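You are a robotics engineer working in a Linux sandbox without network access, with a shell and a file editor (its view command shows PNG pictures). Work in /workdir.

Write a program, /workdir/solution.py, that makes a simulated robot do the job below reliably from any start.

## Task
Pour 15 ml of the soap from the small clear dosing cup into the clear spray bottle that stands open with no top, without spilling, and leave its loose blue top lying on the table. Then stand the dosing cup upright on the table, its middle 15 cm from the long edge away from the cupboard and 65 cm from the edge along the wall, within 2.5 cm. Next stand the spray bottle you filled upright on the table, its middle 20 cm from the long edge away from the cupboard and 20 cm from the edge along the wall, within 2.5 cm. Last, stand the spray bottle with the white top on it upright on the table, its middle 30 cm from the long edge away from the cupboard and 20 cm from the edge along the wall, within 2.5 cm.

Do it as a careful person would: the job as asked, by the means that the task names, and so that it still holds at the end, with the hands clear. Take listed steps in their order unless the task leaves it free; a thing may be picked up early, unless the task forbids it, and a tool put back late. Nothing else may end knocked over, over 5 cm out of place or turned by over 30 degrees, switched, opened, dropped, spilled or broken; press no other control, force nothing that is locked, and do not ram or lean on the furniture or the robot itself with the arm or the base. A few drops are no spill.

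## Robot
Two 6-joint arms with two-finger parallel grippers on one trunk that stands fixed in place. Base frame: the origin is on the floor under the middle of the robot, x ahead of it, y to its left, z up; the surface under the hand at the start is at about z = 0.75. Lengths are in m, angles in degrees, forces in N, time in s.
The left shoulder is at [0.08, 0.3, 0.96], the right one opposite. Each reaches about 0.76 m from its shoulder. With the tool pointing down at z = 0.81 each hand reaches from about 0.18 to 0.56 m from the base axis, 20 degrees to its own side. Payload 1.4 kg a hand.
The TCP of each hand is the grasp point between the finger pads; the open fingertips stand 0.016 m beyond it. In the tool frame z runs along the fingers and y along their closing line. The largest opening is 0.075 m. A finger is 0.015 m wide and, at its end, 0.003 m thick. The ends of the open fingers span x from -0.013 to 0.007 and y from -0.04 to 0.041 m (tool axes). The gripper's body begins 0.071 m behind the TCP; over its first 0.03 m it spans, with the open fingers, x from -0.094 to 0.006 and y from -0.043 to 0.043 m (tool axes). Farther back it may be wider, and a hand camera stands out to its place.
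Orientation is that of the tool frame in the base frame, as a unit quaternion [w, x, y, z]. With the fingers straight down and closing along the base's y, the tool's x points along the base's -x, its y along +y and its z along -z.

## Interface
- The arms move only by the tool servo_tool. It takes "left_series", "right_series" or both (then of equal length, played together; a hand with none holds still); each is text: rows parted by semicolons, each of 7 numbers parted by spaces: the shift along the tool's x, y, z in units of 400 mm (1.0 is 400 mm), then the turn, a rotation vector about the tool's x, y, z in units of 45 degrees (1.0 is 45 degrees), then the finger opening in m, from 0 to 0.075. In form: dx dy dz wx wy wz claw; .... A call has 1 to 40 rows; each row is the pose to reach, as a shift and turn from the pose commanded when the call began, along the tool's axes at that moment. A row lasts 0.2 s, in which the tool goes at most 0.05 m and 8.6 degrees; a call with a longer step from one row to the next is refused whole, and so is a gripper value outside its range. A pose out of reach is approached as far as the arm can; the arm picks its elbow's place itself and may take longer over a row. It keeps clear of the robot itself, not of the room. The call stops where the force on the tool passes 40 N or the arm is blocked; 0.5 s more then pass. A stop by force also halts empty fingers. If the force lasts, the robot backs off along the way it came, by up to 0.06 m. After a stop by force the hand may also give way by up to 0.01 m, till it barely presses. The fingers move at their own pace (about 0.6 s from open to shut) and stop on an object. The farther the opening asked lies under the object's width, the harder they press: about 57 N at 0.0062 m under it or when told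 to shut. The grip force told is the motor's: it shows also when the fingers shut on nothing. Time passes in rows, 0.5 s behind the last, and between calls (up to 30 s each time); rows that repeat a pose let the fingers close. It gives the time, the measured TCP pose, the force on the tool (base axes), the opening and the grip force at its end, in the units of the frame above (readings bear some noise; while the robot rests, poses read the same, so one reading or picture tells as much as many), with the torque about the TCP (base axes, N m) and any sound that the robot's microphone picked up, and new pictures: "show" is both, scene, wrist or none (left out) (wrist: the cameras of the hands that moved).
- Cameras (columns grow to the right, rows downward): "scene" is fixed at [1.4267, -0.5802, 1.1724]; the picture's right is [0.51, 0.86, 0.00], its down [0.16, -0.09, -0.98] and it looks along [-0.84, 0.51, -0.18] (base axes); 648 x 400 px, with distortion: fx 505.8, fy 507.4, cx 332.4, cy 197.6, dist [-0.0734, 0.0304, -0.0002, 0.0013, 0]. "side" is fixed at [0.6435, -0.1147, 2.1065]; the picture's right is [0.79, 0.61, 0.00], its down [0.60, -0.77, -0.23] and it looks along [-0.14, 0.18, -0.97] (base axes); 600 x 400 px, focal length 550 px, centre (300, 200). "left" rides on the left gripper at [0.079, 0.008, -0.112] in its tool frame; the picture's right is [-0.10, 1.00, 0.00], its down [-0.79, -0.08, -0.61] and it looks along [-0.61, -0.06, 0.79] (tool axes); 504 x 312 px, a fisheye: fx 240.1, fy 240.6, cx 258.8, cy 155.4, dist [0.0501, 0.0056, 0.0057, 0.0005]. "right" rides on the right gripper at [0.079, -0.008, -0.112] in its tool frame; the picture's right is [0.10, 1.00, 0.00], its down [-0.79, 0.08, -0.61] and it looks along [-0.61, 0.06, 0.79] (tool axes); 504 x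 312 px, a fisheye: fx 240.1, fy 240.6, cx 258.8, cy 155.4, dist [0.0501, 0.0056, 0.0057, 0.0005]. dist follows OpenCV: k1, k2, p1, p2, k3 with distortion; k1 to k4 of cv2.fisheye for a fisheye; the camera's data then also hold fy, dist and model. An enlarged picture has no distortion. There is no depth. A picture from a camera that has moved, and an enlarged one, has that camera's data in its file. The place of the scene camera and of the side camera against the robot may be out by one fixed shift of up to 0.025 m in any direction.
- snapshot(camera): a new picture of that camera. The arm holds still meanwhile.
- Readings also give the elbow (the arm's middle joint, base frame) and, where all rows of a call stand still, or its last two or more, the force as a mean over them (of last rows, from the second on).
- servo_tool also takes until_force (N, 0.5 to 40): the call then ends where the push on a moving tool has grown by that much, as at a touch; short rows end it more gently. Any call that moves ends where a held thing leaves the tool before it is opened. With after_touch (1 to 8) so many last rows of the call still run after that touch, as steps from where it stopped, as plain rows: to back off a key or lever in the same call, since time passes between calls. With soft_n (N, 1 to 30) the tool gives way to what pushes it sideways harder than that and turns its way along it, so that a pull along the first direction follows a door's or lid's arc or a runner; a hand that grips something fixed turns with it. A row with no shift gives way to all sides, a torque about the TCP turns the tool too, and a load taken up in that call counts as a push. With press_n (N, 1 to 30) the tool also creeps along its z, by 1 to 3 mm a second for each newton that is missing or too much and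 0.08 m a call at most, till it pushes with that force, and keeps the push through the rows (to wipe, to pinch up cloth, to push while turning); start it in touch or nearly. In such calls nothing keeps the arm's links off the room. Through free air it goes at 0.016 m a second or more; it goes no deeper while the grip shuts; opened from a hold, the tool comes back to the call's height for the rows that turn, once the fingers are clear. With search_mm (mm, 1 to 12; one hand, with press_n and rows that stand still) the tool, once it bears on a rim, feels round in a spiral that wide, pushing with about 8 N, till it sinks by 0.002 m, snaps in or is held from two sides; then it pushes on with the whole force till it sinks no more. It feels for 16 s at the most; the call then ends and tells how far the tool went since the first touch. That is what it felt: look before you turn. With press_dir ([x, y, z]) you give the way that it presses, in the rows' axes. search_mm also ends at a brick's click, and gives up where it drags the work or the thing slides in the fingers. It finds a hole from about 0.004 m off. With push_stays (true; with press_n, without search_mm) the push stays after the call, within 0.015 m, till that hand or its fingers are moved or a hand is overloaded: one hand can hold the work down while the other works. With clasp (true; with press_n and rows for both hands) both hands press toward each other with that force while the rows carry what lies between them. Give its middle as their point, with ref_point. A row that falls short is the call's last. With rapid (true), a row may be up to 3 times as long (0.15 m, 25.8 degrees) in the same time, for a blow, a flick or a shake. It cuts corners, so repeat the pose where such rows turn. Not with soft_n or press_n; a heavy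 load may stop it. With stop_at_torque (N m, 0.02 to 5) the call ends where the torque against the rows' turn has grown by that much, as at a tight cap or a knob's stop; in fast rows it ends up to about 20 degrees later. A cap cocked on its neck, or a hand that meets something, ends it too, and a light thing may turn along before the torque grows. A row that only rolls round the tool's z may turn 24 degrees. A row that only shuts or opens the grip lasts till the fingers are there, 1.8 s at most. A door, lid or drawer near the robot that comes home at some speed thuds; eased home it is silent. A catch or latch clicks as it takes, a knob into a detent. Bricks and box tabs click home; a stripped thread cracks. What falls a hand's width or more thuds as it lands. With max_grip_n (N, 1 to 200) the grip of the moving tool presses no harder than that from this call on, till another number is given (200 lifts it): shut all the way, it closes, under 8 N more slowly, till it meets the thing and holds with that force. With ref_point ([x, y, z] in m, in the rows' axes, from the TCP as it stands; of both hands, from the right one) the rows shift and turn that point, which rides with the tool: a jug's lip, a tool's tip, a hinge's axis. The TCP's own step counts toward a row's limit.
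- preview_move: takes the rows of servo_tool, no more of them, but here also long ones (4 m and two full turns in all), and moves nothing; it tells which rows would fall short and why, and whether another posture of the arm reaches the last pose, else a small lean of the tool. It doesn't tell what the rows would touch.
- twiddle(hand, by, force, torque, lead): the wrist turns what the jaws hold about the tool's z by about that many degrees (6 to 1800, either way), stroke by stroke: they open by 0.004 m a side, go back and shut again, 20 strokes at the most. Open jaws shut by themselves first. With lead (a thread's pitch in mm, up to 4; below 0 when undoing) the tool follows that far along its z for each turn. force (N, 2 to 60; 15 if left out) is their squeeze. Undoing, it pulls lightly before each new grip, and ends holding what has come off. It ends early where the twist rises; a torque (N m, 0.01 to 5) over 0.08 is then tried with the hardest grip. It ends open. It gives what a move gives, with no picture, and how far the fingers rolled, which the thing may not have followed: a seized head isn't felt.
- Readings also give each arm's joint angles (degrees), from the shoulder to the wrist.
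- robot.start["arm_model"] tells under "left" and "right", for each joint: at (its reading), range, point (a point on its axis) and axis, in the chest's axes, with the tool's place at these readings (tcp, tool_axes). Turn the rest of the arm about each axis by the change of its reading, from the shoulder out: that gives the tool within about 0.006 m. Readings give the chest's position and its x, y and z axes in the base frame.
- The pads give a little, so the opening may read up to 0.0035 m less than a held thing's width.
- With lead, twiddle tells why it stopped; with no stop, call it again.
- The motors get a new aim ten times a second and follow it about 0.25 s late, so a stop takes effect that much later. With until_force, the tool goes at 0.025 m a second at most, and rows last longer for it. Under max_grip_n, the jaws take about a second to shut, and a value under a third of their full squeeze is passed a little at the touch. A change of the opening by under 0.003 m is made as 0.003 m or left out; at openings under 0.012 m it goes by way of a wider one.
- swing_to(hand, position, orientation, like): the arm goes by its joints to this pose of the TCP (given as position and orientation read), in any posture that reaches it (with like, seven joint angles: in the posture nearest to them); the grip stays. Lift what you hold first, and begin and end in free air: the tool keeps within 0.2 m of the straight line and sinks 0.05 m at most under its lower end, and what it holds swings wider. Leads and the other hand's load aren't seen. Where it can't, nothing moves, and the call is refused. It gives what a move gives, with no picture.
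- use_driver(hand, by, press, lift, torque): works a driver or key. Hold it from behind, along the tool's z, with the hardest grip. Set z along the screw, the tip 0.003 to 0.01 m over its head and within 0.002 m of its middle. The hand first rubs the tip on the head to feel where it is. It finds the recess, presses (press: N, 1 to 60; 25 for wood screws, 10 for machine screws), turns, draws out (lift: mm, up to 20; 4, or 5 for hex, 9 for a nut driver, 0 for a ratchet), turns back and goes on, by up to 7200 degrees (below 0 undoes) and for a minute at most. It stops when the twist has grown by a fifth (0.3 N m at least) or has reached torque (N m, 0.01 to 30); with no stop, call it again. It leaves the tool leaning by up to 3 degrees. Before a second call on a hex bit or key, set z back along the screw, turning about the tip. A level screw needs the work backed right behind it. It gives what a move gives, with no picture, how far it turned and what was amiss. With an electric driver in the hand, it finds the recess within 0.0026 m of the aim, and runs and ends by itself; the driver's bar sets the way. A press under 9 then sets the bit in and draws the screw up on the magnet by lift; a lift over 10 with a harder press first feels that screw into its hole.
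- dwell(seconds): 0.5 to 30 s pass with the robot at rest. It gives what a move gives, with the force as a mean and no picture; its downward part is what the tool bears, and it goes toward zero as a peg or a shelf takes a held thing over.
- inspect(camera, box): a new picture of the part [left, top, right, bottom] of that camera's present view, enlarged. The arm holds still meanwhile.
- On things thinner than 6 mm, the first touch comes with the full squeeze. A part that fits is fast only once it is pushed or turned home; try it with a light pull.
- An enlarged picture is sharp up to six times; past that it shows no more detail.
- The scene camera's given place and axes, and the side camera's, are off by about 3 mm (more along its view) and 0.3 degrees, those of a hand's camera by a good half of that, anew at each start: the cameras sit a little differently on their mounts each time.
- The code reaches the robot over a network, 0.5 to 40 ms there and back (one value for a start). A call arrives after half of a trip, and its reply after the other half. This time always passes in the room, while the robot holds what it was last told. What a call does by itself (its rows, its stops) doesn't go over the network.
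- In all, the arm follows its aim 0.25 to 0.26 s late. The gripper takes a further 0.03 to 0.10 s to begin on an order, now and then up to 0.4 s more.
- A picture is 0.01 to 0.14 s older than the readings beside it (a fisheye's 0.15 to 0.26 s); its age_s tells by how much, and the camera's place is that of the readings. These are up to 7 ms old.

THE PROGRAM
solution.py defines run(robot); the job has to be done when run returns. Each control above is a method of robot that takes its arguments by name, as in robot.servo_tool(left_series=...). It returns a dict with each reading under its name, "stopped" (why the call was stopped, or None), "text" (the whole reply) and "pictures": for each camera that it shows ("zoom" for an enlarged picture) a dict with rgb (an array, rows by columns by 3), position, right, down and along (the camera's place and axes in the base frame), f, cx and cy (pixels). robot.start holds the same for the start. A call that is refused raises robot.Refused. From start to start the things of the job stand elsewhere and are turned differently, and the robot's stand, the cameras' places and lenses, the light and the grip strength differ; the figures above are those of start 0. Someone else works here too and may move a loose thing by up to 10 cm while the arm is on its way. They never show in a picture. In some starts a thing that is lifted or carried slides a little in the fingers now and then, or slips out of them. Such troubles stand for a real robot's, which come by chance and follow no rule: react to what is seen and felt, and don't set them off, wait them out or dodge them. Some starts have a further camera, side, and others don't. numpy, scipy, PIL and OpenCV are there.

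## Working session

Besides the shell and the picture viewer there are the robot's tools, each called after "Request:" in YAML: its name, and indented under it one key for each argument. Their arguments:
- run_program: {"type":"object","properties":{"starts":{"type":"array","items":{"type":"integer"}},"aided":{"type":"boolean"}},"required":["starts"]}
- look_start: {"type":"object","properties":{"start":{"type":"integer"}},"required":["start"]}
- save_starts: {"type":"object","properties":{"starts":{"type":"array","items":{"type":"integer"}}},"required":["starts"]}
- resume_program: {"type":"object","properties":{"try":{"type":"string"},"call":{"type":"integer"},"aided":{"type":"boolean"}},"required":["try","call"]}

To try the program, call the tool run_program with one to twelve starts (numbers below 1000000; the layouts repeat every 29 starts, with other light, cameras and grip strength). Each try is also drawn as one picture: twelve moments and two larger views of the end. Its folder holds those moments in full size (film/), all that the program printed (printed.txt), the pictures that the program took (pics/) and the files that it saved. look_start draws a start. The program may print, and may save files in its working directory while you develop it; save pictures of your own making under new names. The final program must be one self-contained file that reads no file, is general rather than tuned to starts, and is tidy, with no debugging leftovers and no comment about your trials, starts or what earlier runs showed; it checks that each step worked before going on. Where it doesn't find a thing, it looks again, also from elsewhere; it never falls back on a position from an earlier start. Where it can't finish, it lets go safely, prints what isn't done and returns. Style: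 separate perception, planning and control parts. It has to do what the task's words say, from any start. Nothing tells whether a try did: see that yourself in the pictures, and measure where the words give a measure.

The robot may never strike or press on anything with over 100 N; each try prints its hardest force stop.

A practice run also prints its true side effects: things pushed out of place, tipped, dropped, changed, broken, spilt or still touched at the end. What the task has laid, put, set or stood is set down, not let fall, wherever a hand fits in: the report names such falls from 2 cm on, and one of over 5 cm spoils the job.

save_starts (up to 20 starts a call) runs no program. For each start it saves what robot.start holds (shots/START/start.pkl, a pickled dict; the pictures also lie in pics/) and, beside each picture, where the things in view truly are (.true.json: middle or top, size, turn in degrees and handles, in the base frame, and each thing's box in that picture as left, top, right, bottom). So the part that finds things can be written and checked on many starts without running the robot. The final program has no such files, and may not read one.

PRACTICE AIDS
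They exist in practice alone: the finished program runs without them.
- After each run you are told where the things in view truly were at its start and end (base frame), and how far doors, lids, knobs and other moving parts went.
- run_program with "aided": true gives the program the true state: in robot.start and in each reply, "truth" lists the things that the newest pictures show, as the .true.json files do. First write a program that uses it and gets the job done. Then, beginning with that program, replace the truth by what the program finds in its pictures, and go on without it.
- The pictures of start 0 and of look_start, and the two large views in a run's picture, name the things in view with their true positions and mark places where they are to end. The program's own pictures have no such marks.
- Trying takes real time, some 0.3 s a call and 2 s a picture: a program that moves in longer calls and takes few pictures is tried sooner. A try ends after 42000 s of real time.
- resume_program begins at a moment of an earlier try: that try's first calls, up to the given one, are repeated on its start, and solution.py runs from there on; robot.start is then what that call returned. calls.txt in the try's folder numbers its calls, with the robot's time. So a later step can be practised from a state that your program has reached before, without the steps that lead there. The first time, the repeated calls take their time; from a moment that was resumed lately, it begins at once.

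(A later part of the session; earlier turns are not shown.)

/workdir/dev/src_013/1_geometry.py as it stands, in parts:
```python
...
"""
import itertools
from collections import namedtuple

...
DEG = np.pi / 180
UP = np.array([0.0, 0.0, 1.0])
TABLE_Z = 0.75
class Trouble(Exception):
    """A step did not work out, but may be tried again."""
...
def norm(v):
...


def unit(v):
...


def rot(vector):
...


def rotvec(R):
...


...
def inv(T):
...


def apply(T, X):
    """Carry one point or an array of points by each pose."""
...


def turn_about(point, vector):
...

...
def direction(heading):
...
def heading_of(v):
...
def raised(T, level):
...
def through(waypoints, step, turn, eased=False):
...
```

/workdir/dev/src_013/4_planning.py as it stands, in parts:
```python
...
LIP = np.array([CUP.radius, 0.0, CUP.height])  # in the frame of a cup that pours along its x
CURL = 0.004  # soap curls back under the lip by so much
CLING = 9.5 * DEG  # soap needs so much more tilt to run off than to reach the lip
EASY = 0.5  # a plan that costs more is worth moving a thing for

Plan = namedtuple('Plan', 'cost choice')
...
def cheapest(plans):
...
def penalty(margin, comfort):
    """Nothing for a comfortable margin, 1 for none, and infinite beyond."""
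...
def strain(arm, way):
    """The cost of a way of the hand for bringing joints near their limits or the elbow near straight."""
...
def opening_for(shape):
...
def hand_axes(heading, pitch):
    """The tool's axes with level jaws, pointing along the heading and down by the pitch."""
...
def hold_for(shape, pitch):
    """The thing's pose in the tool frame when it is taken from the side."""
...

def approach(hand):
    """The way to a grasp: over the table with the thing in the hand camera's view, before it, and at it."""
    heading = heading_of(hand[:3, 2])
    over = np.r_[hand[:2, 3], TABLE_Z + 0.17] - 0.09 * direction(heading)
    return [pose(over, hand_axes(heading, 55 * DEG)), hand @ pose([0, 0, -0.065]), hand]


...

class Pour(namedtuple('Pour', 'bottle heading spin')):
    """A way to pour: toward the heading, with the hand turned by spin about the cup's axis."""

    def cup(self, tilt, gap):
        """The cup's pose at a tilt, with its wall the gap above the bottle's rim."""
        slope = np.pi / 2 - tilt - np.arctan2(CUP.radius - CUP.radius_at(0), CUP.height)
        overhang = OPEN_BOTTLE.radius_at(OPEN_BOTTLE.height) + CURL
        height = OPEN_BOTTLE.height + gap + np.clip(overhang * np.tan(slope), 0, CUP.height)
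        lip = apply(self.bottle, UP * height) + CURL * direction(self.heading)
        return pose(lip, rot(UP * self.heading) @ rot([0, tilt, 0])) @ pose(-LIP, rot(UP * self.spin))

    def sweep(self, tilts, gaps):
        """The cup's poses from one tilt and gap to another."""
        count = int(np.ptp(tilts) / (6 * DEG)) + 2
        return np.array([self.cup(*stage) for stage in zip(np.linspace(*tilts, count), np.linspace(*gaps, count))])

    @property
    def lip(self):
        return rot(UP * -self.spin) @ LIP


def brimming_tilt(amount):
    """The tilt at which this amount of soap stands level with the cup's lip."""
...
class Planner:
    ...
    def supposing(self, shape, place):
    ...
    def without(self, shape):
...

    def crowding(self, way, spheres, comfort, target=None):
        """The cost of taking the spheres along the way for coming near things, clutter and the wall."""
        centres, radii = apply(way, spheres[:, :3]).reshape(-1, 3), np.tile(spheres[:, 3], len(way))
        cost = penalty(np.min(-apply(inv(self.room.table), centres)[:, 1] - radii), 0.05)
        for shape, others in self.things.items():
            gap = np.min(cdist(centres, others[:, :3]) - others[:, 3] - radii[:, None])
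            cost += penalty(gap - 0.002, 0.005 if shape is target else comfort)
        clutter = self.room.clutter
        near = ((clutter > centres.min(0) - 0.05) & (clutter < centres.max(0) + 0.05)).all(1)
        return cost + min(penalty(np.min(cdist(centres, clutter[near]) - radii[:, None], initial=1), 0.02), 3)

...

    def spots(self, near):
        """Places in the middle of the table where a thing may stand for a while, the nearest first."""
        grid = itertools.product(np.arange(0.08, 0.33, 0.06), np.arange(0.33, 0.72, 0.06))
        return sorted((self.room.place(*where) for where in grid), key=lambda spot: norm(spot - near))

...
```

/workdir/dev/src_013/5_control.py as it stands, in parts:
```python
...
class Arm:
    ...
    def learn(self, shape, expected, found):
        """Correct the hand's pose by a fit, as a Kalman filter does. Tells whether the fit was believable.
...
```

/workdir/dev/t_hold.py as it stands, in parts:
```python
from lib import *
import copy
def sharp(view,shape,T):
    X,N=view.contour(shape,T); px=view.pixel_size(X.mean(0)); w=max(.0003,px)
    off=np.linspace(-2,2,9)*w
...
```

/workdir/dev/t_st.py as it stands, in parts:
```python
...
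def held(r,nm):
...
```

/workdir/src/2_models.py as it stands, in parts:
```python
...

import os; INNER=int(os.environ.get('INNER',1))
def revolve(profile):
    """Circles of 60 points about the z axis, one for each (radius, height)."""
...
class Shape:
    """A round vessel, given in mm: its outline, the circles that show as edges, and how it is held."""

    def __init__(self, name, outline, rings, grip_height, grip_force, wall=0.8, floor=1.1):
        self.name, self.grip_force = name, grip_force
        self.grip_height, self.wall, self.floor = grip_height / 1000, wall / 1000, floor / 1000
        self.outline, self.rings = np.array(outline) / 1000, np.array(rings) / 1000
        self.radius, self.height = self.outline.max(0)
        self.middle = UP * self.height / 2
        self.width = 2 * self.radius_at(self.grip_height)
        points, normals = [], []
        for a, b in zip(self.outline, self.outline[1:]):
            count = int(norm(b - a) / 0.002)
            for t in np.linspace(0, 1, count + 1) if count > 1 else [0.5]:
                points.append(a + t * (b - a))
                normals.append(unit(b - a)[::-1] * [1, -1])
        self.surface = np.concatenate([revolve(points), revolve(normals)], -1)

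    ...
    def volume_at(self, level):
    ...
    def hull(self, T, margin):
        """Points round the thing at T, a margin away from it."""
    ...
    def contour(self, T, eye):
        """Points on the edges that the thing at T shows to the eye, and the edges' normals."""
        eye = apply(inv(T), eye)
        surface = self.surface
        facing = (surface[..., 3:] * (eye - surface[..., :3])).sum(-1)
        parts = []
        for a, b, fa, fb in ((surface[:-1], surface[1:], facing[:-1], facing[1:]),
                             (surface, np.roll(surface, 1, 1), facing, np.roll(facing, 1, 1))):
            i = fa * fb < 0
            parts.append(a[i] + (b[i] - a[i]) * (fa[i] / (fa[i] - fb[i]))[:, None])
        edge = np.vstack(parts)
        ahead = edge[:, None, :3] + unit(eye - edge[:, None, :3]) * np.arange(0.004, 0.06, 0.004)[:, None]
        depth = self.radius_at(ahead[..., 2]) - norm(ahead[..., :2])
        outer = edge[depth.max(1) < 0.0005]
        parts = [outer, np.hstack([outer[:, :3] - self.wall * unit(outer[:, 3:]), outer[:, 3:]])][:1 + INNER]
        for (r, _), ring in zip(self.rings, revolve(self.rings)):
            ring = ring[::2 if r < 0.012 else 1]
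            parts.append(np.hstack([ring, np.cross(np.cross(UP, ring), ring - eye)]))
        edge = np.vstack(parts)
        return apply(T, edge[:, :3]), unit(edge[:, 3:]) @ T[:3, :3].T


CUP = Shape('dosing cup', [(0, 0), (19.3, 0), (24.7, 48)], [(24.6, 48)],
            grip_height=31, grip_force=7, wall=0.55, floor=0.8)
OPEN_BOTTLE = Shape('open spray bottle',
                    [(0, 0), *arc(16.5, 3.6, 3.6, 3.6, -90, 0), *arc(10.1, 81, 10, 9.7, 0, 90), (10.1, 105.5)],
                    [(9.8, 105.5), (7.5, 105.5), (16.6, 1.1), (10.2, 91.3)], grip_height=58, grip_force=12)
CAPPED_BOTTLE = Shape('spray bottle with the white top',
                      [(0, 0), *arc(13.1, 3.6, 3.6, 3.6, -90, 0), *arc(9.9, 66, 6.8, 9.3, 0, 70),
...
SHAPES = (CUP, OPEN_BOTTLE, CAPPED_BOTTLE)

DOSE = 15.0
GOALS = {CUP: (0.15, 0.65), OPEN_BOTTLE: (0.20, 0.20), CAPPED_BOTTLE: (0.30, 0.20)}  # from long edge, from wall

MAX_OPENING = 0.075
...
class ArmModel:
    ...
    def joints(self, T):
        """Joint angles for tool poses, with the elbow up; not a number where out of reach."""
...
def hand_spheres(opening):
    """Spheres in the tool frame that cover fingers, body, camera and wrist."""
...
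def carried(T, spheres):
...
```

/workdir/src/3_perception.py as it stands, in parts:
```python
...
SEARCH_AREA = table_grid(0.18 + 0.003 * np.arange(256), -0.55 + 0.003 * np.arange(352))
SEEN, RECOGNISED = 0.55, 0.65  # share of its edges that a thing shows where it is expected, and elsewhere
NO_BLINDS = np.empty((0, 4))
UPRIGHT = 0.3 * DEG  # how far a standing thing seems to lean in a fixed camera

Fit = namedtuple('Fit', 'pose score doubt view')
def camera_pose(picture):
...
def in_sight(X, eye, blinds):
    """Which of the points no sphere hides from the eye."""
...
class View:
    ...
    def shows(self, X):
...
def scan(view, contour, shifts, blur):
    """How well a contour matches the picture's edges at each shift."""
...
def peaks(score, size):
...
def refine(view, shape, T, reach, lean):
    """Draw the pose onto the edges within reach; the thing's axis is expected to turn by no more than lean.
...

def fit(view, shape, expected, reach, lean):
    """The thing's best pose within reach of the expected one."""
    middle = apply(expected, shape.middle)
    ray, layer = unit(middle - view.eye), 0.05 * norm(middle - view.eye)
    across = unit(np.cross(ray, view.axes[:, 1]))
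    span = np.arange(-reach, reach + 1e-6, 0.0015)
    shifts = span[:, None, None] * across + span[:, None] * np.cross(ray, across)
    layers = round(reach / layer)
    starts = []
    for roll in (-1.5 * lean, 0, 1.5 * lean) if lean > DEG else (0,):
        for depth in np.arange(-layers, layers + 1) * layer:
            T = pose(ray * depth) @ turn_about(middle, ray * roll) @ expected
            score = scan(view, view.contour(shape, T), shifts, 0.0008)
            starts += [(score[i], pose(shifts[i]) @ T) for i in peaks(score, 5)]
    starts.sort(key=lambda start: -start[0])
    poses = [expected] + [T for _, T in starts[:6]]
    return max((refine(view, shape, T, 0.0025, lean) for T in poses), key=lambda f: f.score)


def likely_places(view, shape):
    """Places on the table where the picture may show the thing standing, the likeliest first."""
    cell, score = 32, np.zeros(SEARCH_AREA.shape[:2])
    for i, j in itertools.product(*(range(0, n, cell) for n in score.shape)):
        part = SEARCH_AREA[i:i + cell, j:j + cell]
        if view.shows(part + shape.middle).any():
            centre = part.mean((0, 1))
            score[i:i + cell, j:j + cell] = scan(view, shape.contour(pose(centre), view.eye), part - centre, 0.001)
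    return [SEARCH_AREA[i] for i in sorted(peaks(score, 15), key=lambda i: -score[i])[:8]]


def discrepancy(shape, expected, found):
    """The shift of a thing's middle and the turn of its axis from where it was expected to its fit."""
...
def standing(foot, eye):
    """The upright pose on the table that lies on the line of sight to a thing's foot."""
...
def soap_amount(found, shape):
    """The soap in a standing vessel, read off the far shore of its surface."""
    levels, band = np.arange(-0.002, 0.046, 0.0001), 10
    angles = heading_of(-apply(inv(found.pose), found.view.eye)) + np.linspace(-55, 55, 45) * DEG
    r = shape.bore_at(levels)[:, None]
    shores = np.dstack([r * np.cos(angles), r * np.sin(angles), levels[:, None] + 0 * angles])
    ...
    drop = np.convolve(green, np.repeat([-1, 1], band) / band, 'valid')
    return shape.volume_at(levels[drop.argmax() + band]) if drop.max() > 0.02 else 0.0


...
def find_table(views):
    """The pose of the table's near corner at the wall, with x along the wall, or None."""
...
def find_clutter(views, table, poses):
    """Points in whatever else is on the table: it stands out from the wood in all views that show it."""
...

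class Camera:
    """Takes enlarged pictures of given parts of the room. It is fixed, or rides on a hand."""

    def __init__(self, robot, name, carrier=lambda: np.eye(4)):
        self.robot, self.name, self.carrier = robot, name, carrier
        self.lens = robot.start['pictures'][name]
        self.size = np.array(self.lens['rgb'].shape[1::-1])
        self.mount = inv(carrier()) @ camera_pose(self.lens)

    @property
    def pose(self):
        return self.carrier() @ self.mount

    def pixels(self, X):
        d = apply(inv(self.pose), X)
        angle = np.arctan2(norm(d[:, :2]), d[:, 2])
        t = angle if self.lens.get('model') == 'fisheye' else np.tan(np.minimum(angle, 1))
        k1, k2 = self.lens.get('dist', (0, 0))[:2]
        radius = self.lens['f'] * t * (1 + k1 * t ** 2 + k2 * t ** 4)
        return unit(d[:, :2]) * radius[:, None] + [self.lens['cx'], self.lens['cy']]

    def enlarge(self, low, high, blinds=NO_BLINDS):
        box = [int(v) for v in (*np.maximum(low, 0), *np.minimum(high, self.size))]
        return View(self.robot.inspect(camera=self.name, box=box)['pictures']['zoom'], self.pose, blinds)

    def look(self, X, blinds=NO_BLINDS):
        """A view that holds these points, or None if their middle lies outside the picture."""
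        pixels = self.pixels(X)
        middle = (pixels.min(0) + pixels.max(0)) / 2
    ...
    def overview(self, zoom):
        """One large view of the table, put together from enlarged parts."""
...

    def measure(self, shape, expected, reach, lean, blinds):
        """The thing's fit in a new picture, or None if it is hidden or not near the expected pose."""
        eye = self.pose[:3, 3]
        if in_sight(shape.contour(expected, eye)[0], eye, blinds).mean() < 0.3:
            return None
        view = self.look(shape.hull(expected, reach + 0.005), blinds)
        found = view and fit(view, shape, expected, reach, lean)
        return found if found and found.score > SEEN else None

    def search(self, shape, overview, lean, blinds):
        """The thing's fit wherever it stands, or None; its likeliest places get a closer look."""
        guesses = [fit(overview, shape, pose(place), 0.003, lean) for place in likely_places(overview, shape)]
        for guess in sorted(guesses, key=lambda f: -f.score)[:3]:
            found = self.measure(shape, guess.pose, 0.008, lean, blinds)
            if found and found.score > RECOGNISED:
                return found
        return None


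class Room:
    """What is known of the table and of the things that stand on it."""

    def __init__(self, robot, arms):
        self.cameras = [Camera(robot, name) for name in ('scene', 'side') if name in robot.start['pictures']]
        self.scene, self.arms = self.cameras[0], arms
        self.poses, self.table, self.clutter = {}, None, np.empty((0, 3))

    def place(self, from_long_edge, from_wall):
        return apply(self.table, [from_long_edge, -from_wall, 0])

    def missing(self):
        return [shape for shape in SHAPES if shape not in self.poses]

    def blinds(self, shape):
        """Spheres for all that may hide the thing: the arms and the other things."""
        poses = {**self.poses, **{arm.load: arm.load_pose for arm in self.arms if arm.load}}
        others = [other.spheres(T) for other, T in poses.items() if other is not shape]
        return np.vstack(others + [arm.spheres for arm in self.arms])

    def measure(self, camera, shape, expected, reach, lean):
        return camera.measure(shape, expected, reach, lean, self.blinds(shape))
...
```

```bash
cd /workdir && python3 - <<'E'
p='src/2_models.py'; s=open(p).read()
s=s.replace("import os; INNER=int(os.environ.get('INNER',1))\n","")
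s=s.replace("""        outer = edge[depth.max(1) < 0.0005]
        parts = [outer, np.hstack([outer[:, :3] - self.wall * unit(outer[:, 3:]), outer[:, 3:]])][:1 + INNER]
        for (r, _), ring in zip(self.rings, revolve(self.rings)):
""","""        X, N = np.hsplit(edge[depth.max(1) < 0.0005], 2)
        parts = [np.hstack([X + offset * unit(N), N]) for offset in self.faces]
        rings = np.vstack([self.rings, self.outline[1]]) if eye[2] < 0 else self.rings
        for (r, _), ring in zip(rings, revolve(rings)):
""")
s=s.replace('''    """A round vessel, given in mm: its outline, the circles that show as edges, and how it is held."""

    def __init__(self, name, outline, rings, grip_height, grip_force, wall=0.8, floor=1.1):
''','''    """A round vessel, given in mm: its outline, the circles that show as edges, and how it is held.

    A thick clear wall shows an edge at each of its faces, which lie so far outside the outline.
    """

    def __init__(self, name, outline, rings, grip_height, grip_force, wall=0.8, floor=1.1, faces=(0,)):
''')
s=s.replace("self.outline, self.rings = np.array(outline) / 1000, np.array(rings) / 1000","self.outline, self.rings, self.faces = (np.array(mm) / 1000 for mm in (outline, rings, faces))")
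s=s.replace("""(10.2, 91.3)], grip_height=58, grip_force=12)""","""(10.2, 91.3)],
                    grip_height=58, grip_force=12, faces=(0.2, -0.6))""")
s=s.replace("""DOSE = 15.0
""","""DOSE = 15.0
MENISCUS = 0.0012  # soap climbs a wall by so much
""")
s=s.rstrip()+"\n\n\n"
open(p,'w').write(s)

p='src/3_perception.py'; s=open(p).read()
s=s.replace("UPRIGHT = 0.3 * DEG  # how far a standing thing seems to lean in a fixed camera\n","")
s=s.replace("return shape.volume_at(levels[drop.argmax() + band]) if","return shape.volume_at(levels[drop.argmax() + band] - MENISCUS) if")
a=s.index('def fit('); b=s.index('def likely_places')
s=s[:a]+'''def best_fit(view, shape, guesses, shifts, lean):
    """Try each guess at a pose with each shift of a grid, and refine the first guess and the best matches."""
    starts = [(np.inf, guesses[0])]
    for T in guesses:
        score = scan(view, view.contour(shape, T), shifts, 0.0008)
        starts += [(score[i], pose(shifts[i]) @ T) for i in peaks(score, 5)]
    starts.sort(key=lambda start: -start[0])
    return max((refine(view, shape, T, 0.002, lean) for _, T in starts[:7]), key=lambda f: f.score)


def shift_grid(a, b, reach):
    span = np.arange(-reach, reach + 1e-6, 0.0015)
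    return span[:, None, None] * a + span[:, None] * b


def fit(view, shape, expected, reach, lean):
    """The thing's best pose within reach of the expected one."""
    middle = apply(expected, shape.middle)
    ray, layer = unit(middle - view.eye), 0.05 * norm(middle - view.eye)
    across, layers = unit(np.cross(ray, view.axes[:, 1])), round(min(reach, 0.04) / layer)
    guesses = [pose(ray * depth * layer) @ turn_about(middle, ray * roll * lean) @ expected
               for roll in ((0, -1.5, 1.5) if lean > DEG else (0,))
               for depth in sorted(range(-layers, layers + 1), key=abs)]
    return best_fit(view, shape, guesses, shift_grid(across, np.cross(ray, across), reach), lean)


def fit_slid(view, shape, before, hand):
    """The fit of a held thing if it has slid or turned between the pads, else None."""
    jaws, axis = hand[:3, 1], before[:3, 2]
    guesses = [turn_about(hand[:3, 3], jaws * turn * DEG) @ before for turn in sorted(range(-18, 19, 3), key=abs)]
    near = refine(view, shape, before, 0.0007, DEG)
    far = best_fit(view, shape, guesses, shift_grid(axis, np.cross(jaws, axis), 0.018), DEG)
    if far.score > max(near.score + 0.12, SEEN):
        return far
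    slide = discrepancy(shape, before, near)
    return near if slide @ inv(near.doubt) @ slide > 16 else None


'''+s[b:]
a=s.index('class Camera:')
s=s[:a]+'''class Camera:
    """Takes enlarged pictures of given parts of the room. It is fixed, or rides on an arm."""

    def __init__(self, robot, name, arm=None):
        self.robot, self.name, self.arm = robot, name, arm
        self.lens = robot.start['pictures'][name]
        self.size = np.array(self.lens['rgb'].shape[1::-1])
        self.mount = inv(arm.pose if arm else np.eye(4)) @ camera_pose(self.lens)
        self.error, self.lean = (0.005, 3 * DEG) if arm else (0.0015, 0.3 * DEG)  # how far off it shows things

    @property
    def pose(self):
        return self.arm.pose @ self.mount if self.arm else self.mount

    def is_above(self, T):
        return unit(self.pose[:3, 3] - T[:3, 3])[2] > 0.8

    def centred(self, seen, point):
        """A fixed copy of the camera, shifted so that what it has seen lies in line with the point."""
        twin, ray = copy.copy(self), unit(seen - self.pose[:3, 3])
        twin.arm, twin.error, twin.mount = None, 0.0004, pose(np.cross(ray, np.cross(ray, seen - point))) @ self.pose
        return twin

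'''+s[s.index('    def pixels(self, X):'):s.index('    def measure(self, shape, expected, reach, lean, blinds)')]+'''    def measure(self, shape, expected, reach, lean, blinds):
        """The thing's fit in a new picture, or None if it is hidden or not near the expected pose."""
        eye = self.pose[:3, 3]
        if in_sight(shape.contour(expected, eye)[0], eye, blinds).mean() < 0.3:
            return None
        view = self.look(shape.hull(expected, reach + 0.005), blinds)
        found = view and fit(view, shape, expected, reach, lean)
        return found if found and found.score > SEEN else None

    def search(self, shape, overview, blinds):
        """The thing's fit wherever it stands, or None; its likeliest places get a closer look."""
        guesses = [fit(overview, shape, pose(place), 0.003, self.lean) for place in likely_places(overview, shape)]
        fits = []
        for guess in sorted(guesses, key=lambda f: -f.score)[:3]:
            found = self.measure(shape, guess.pose, 0.008, self.lean, blinds)
            if found and found.score > RECOGNISED and abs(found.pose[2, 3] - TABLE_Z) < 0.05:
                fits.append(found)
                if found.score > CERTAIN:
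                    break
        return max(fits, key=lambda f: f.score, default=None)


class Room:
    """What is known of the table and of the things that stand on it."""

    def __init__(self, robot, arms):
        self.cameras = [Camera(robot, name) for name in ('scene', 'side') if name in robot.start['pictures']]
        self.arms, self.aligned = arms, set()
        self.poses, self.table, self.clutter = {}, None, np.empty((0, 3))

    def place(self, from_long_edge, from_wall):
        return apply(self.table, [from_long_edge, -from_wall, 0])

    def missing(self):
        return [shape for shape in SHAPES if shape not in self.poses]

    def all_poses(self):
        return {**self.poses, **{arm.load: arm.load_pose for arm in self.arms if arm.load}}

    def onlookers(self, busy=None):
        """The fixed cameras and those of the hands that are not busy."""
        return self.cameras + [arm.camera for arm in self.arms if arm is not busy]

    def blinds(self, shape):
        """Spheres for all that may hide the thing: the arms and the other things."""
        others = [other.spheres(T) for other, T in self.all_poses().items() if other is not shape]
        return np.vstack(others + [arm.spheres for arm in self.arms])

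    def measure(self, camera, shape, reach):
        lean = camera.lean if shape in self.poses else 5 * DEG
        return camera.measure(shape, self.all_poses()[shape], reach, lean, self.blinds(shape))

    def sight(self, arm, shape, reach):
        """Correct the hand's pose by its camera's fit of a standing thing. Tells whether it shows the thing."""
        found = self.measure(arm.camera, shape, reach)
        return bool(found) and arm.learn(shape, self.poses[shape], found, hand=-1)

    def orient(self, arm, shapes):
        """Correct the hand's pose by those of the things that its camera shows. Tells whether there are any."""
        seen = False
        for shape in sorted(shapes, key=lambda shape: norm(self.poses[shape][:3, 3] - arm.pose[:3, 3])):
            seen |= self.sight(arm, shape, 0.03 if seen else 0.07)
        return seen

    def survey(self):
        """Find the things and the table afresh, and shift the fixed cameras so that they agree on them."""
        self.poses, views = {}, []
        for camera in self.cameras:
            view = camera.overview(3)
            fits = {shape: camera.search(shape, view, self.blinds(shape)) for shape in SHAPES}
            feet, shift = {shape: found.pose[:3, 3] for shape, found in fits.items() if found}, np.zeros(3)
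            if feet and camera not in self.aligned:
                errors = [self.poses[shape][:3, 3] - foot for shape, foot in feet.items() if shape in self.poses]
                errors = [error for error in errors if norm(error) < 0.06]
                shift = np.median(errors or [UP * (TABLE_Z - foot[2]) for foot in feet.values()], 0)
                camera.mount, view.eye = pose(shift) @ camera.mount, view.eye + shift
                self.aligned.add(camera)
            for shape, foot in feet.items():
                self.poses.setdefault(shape, standing(foot + shift, view.eye))
            views.append(view)
        if self.table is None:
            self.table = find_table(views)

    def search(self, arm):
        """Look for what is still missing with a hand's camera."""
        self.orient(arm, self.poses)
        view = arm.camera.overview(3)
        for shape in self.missing():
            found = arm.camera.search(shape, view, self.blinds(shape))
            if found:
                self.poses[shape] = pose(np.r_[found.pose[:2, 3], TABLE_Z])
        if self.table is None:
            self.table = find_table([view])

    def follow(self, shape, cameras):
        """The pose of a standing thing where it was or round about, or None if no camera shows it."""
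        for camera in cameras:
            found = self.measure(camera, shape, 0.01 + 3 * camera.error)
            if found and found.score > RECOGNISED:
                return standing(found.pose[:3, 3], found.view.eye)
        around = apply(self.poses[shape], revolve([(0.15, 0), (0.15, shape.height)]).reshape(-1, 3))
        for camera in cameras:
            view = camera.look(around)
            found = view and camera.search(shape, view, self.blinds(shape))
            if found and norm(found.pose[:2, 3] - self.poses[shape][:2, 3]) < 0.15:
                return standing(found.pose[:3, 3], found.view.eye)
        return None

    def update(self, busy=None):
        """Look at all that stands again. Tells how far each thing that is in sight has moved."""
        before = dict(self.poses)
        seen = {shape: T for shape in before if (T := self.follow(shape, self.cameras)) is not None}
        self.poses.update(seen)
        for arm in self.arms:
            if arm is not busy and before.keys() - seen.keys() and self.orient(arm, seen):
                for shape in before.keys() - seen.keys():
                    if (T := self.follow(shape, [arm.camera])) is not None:
                        seen[shape] = T if norm(T[:3, 3] - before[shape][:3, 3]) > 0.02 else before[shape]
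                self.poses.update(seen)
        self.clutter = find_clutter([camera.overview(1) for camera in self.cameras], self.table, self.all_poses())
        return {shape: norm(T[:3, 3] - before[shape][:3, 3]) for shape, T in seen.items()}

    def amount_in(self, shape):
        cameras = [camera for camera in self.onlookers() if not camera.is_above(self.poses[shape])]
        fits = [self.measure(camera, shape, 0.008) for camera in cameras
                if not camera.arm or self.sight(camera.arm, shape, 0.07)]
        amounts = [soap_amount(found, shape) for found in fits if found]
        if not amounts:
            raise Trouble(f'the level in the {shape.name} is not seen')
        return np.median(amounts)

    def height_of(self, arm):
        """How high the arm's load hangs: where the line of sight to its foot passes over its place."""
        T = arm.load_pose
        for camera in self.onlookers(arm):
            found = not camera.is_above(T) and self.measure(camera, arm.load, 0.012)
            if found:
                eye, ray = found.view.eye, found.pose[:3, 3] - found.view.eye
                return eye[2] + ray[2] * norm(T[:2, 3] - eye[:2]) / norm(ray[:2]) - TABLE_Z
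        return T[2, 3] - TABLE_Z


'''
s=s.replace("SEEN, RECOGNISED = 0.55, 0.65  # share of its edges that a thing shows where it is expected, and elsewhere","SEEN, RECOGNISED, CERTAIN = 0.55, 0.65, 0.8  # share of a thing's edges that show")
open(p,'w').write(s)
p='src/1_geometry.py'; s=open(p).read()
s=s.replace("import itertools\n","import copy\nimport itertools\n")
open(p,'w').write(s)

p='src/4_planning.py'; s=open(p).read()
s=s.replace("CURL = 0.004","CURL = 0.0055")
s=s.replace("CLING = 9.5 * DEG  # soap needs so much more tilt to run off than to reach the lip\n","CLING = 9.5 * DEG  # soap needs so much more tilt to run off than to reach the lip\nTRAIL = 1.6  # so much soap is still on its way down when the pouring ends\n")
a=s.index('def approach('); b=s.index('class Pour(')
s=s[:a]+'''def clearance(shape, hold):
    """How far the open hand stays above the table when the thing that it holds stands there."""
    spheres = carried(inv(hold), hand_spheres(opening_for(shape)))
    return np.min(spheres[:, 2] - spheres[:, 3])


def for_standing(shape, hold):
    """The hold to reckon with in standing a thing.

    If it has slid so far that the hand would meet the table first, it may lean a little and stay just above.
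    """
    holds = {lean: turn_about(hold[:3, 3], [0, lean * DEG, 0]) @ hold for lean in range(-4, 5)}
    lacks = {lean: max(0.003 - clearance(shape, T), 0) for lean, T in holds.items()}
    lean = min(holds, key=lambda lean: lacks[lean] + 0.001 * abs(lean))
    return holds[lean] @ pose(-UP * lacks[lean])


def approach(hand):
    """The way to a grasp: over the table with the thing in the hand camera's view, before it, and at it."""
    heading = heading_of(hand[:3, 2])
    over = np.r_[hand[:2, 3], TABLE_Z + 0.17] - 0.09 * direction(heading)
    return [pose(over, hand_axes(heading, 55 * DEG)), hand @ pose([0, 0, -0.065]), hand]


def lookout(model, turn=0):
    """A pose close to the arm's base and above the things, from which the hand's camera overlooks them."""
    place = np.r_[model.points[0, :2], TABLE_Z + 0.21] + 0.26 * direction(model.inward * (12 + turn) * DEG)
    return pose(place, hand_axes(model.inward * 30 * DEG, 40 * DEG))


def retreat(arm):
    """Waypoints to the arm's lookout: backward from between the things as far as needed, and up."""
    home = lookout(arm.model)
    for distance in (0.05, 0.1) if arm.pose[2, 3] < TABLE_Z + 0.12 else ():
        back = arm.pose @ pose([0, 0, -distance])
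        waypoints = [back, raised(back, TABLE_Z + 0.19), home]
        if np.isfinite(arm.joints(through(waypoints, 0.02, 5 * DEG))).all():
            return waypoints
    return [raised(arm.pose, TABLE_Z + 0.16), home]


'''+s[b:]
a=s.index('    def crowding('); b=s.index('    def spots(')
s=s[:a]+'''    def crowding(self, arm, way, spheres, comfort, target=None):
        """The cost of taking the spheres along the way for coming near the wall, the other hand or a thing."""
        centres, radii = apply(way, spheres[:, :3]).reshape(-1, 3), np.tile(spheres[:, 3], len(way))
        cost = penalty(np.min(-apply(inv(self.room.table), centres)[:, 1] - radii), 0.05)
        obstacles = {**self.things, **{other: other.parked for other in self.room.arms if other is not arm}}
        for obstacle, others in obstacles.items():
            gap = np.min(cdist(centres, others[:, :3]) - others[:, 3] - radii[:, None])
            cost += penalty(gap - 0.002, 0.005 if obstacle is target else comfort)
        clutter = self.room.clutter
        near = ((clutter > centres.min(0) - 0.05) & (clutter < centres.max(0) + 0.05)).all(1)
        return cost + min(penalty(np.min(cdist(centres, clutter[near]) - radii[:, None], initial=1), 0.02), 3)

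    def stand(self, arm, shape, place, hold):
        """The hand's pose at a thing that stands at the place, such that it gets there and away."""
        hands = pose(place, rot(UP * np.arange(0, 360, 8)[:, None] * DEG)) @ inv(hold)
        there, spheres, plans = self.supposing(shape, place), hand_spheres(opening_for(shape)), []
        for hand in hands[strain(arm, hands[:, None]) < np.inf]:
            way = through(approach(hand), 0.02, np.pi)
            slant = 1 - np.cos(heading_of(hand[:3, 2]) - heading_of(place - arm.model.points[0]))
            plans.append(Plan(strain(arm, way) + there.crowding(arm, way, spheres, 0.025, shape) + 0.2 * slant, hand))
        return cheapest(plans)

    def put(self, arm, shape, place, hold):
        cost, hand = self.stand(arm, shape, place, hold)
        return Plan(cost + self.without(shape).crowding(arm, pose([place]), shape.spheres(np.eye(4)), 0.02), hand)

    def route(self, arm, goal):
        """Waypoints for carrying the arm's load to the goal, as direct and as low as the things allow."""
        start, spheres = arm.pose, np.vstack([hand_spheres(arm.width), arm.load.spheres(arm.hold)])
        turn = rotvec(goal[:3, :3] @ start[:3, :3].T)
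        middle = pose((start[:3, 3] + goal[:3, 3]) / 2, rot(turn / 2) @ start[:3, :3])
        aside = direction(heading_of(goal[:3, 3] - start[:3, 3]) + np.pi / 2)
        plans = []
        for lift, detour in itertools.product(np.arange(0, 0.19, 0.03), np.arange(-0.15, 0.16, 0.05)):
            level = min(start[2, 3], goal[2, 3]) + lift
            waypoints = [raised(T, level) for T in (start, pose(aside * detour) @ middle, goal)] + [goal]
            way = through([start, *waypoints], 0.012, 5 * DEG)
            far = np.minimum(norm(way[:, :2, 3] - start[:2, 3]), norm(way[:, :2, 3] - goal[:2, 3])) > 0.03
            cost = min(self.crowding(arm, way, spheres, 0.015), 10) + 4 * lift + abs(detour)
            cost += 2 * self.crowding(arm, way[far], spheres, 0.04) if far.any() else 0
            if np.isfinite(arm.joints(way)).all():
                plans.append(Plan(cost + min(strain(arm, way), 5), waypoints))
        return cheapest(plans)

    def pouring(self, arm, hold, pour, first, last):
        """The cost of one way to pour, given the brimming tilts before and after."""
        running = pour.sweep((first, last + CLING + 3 * DEG), (GAP, GAP)) @ inv(hold)
        way = np.concatenate([pour.sweep((0, first), (0.03, 0.03)) @ inv(hold), running])
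        cost = strain(arm, way) + self.crowding(arm, way, hand_spheres(CUP.width), 0.02, OPEN_BOTTLE)
        cost += self.without(OPEN_BOTTLE).crowding(arm, way, CUP.spheres(hold), 0.02)
        # The wrist's play tips over where its yaw passes the middle, which must not happen over the bottle.
        return cost + penalty(np.abs(arm.joints(running)[:, 4] - np.pi / 2).min(), 12 * DEG)

    def pour(self, arm, hold, first, last):
        bottle, plans = self.poses[OPEN_BOTTLE], []
        outward, inward = heading_of(bottle[:3, 3] - arm.model.points[0]), arm.model.inward
        for across, spin in itertools.product(range(55, 116, 10), (35, 45, 55)):
            pour = Pour(bottle, outward + inward * across * DEG, -inward * spin * DEG)
            cost = self.pouring(arm, hold, pour, first, last)
            plans.append(Plan(cost + ((across - 85) / 100) ** 2 + ((spin - 45) / 50) ** 2, pour))
        return cheapest(plans)

    def grasp(self, shape, use):
        """The arm and the hand's pose for taking a thing; use tells what a hold will then cost the arm."""
        plans = []
        for arm, pitch in itertools.product(self.room.arms, range(25, 51, 5)):
            hold = hold_for(shape, pitch * DEG)
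            cost, hand = self.stand(arm, shape, self.poses[shape][:3, 3], hold)
            cost += penalty(clearance(shape, hold), 0.015) + ((pitch - 39) / 30) ** 2
            if cost < np.inf:
                plans.append(Plan(cost + use(arm, hold), (arm, hand)))
        return cheapest(plans)

    def carry(self, shape, place):
        return self.grasp(shape, lambda arm, hold: self.put(arm, shape, place, hold).cost)

    def dosing(self, first, last):
        """The grasp of the cup for pouring and for standing it at its goal afterwards."""
        rest, goal = self.without(CUP), self.room.place(*GOALS[CUP])
        return self.grasp(CUP, lambda arm, hold: rest.pour(arm, hold, first, last).cost
                          + min(rest.put(arm, CUP, goal, hold).cost, 2))

'''+s[b:]
s=s.replace("EASY = 0.5","GAP = 0.008  # between the cup's wall and the bottle's rim\nEASY = 0.5")
open(p,'w').write(s)
E
cd dev; python3 - <<'E'
from lib import *
for a,t in ((21.6,59.5),(11.1,71),(7.1,76),(6.6,77.5),(4.3,82),(1.4,87)): print(a,t,round(t-brimming_tilt(a)/DEG,1))
for p in (25,30,35,40,45,50): print(p,[round(clearance(sh,hold_for(sh,p*DEG))*1e3) for sh in SHAPES])
E
```

```text
21.6 59.5 6.4
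11.1 71 7.4
7.1 76 7.4
6.6 77.5 8.2
4.3 82 9.2
1.4 87 8.5
25 [-11, 16, 10]
30 [1, 28, 22]
35 [14, 41, 35]
40 [19, 46, 40]
45 [18, 45, 39]
50 [17, 44, 38]
```

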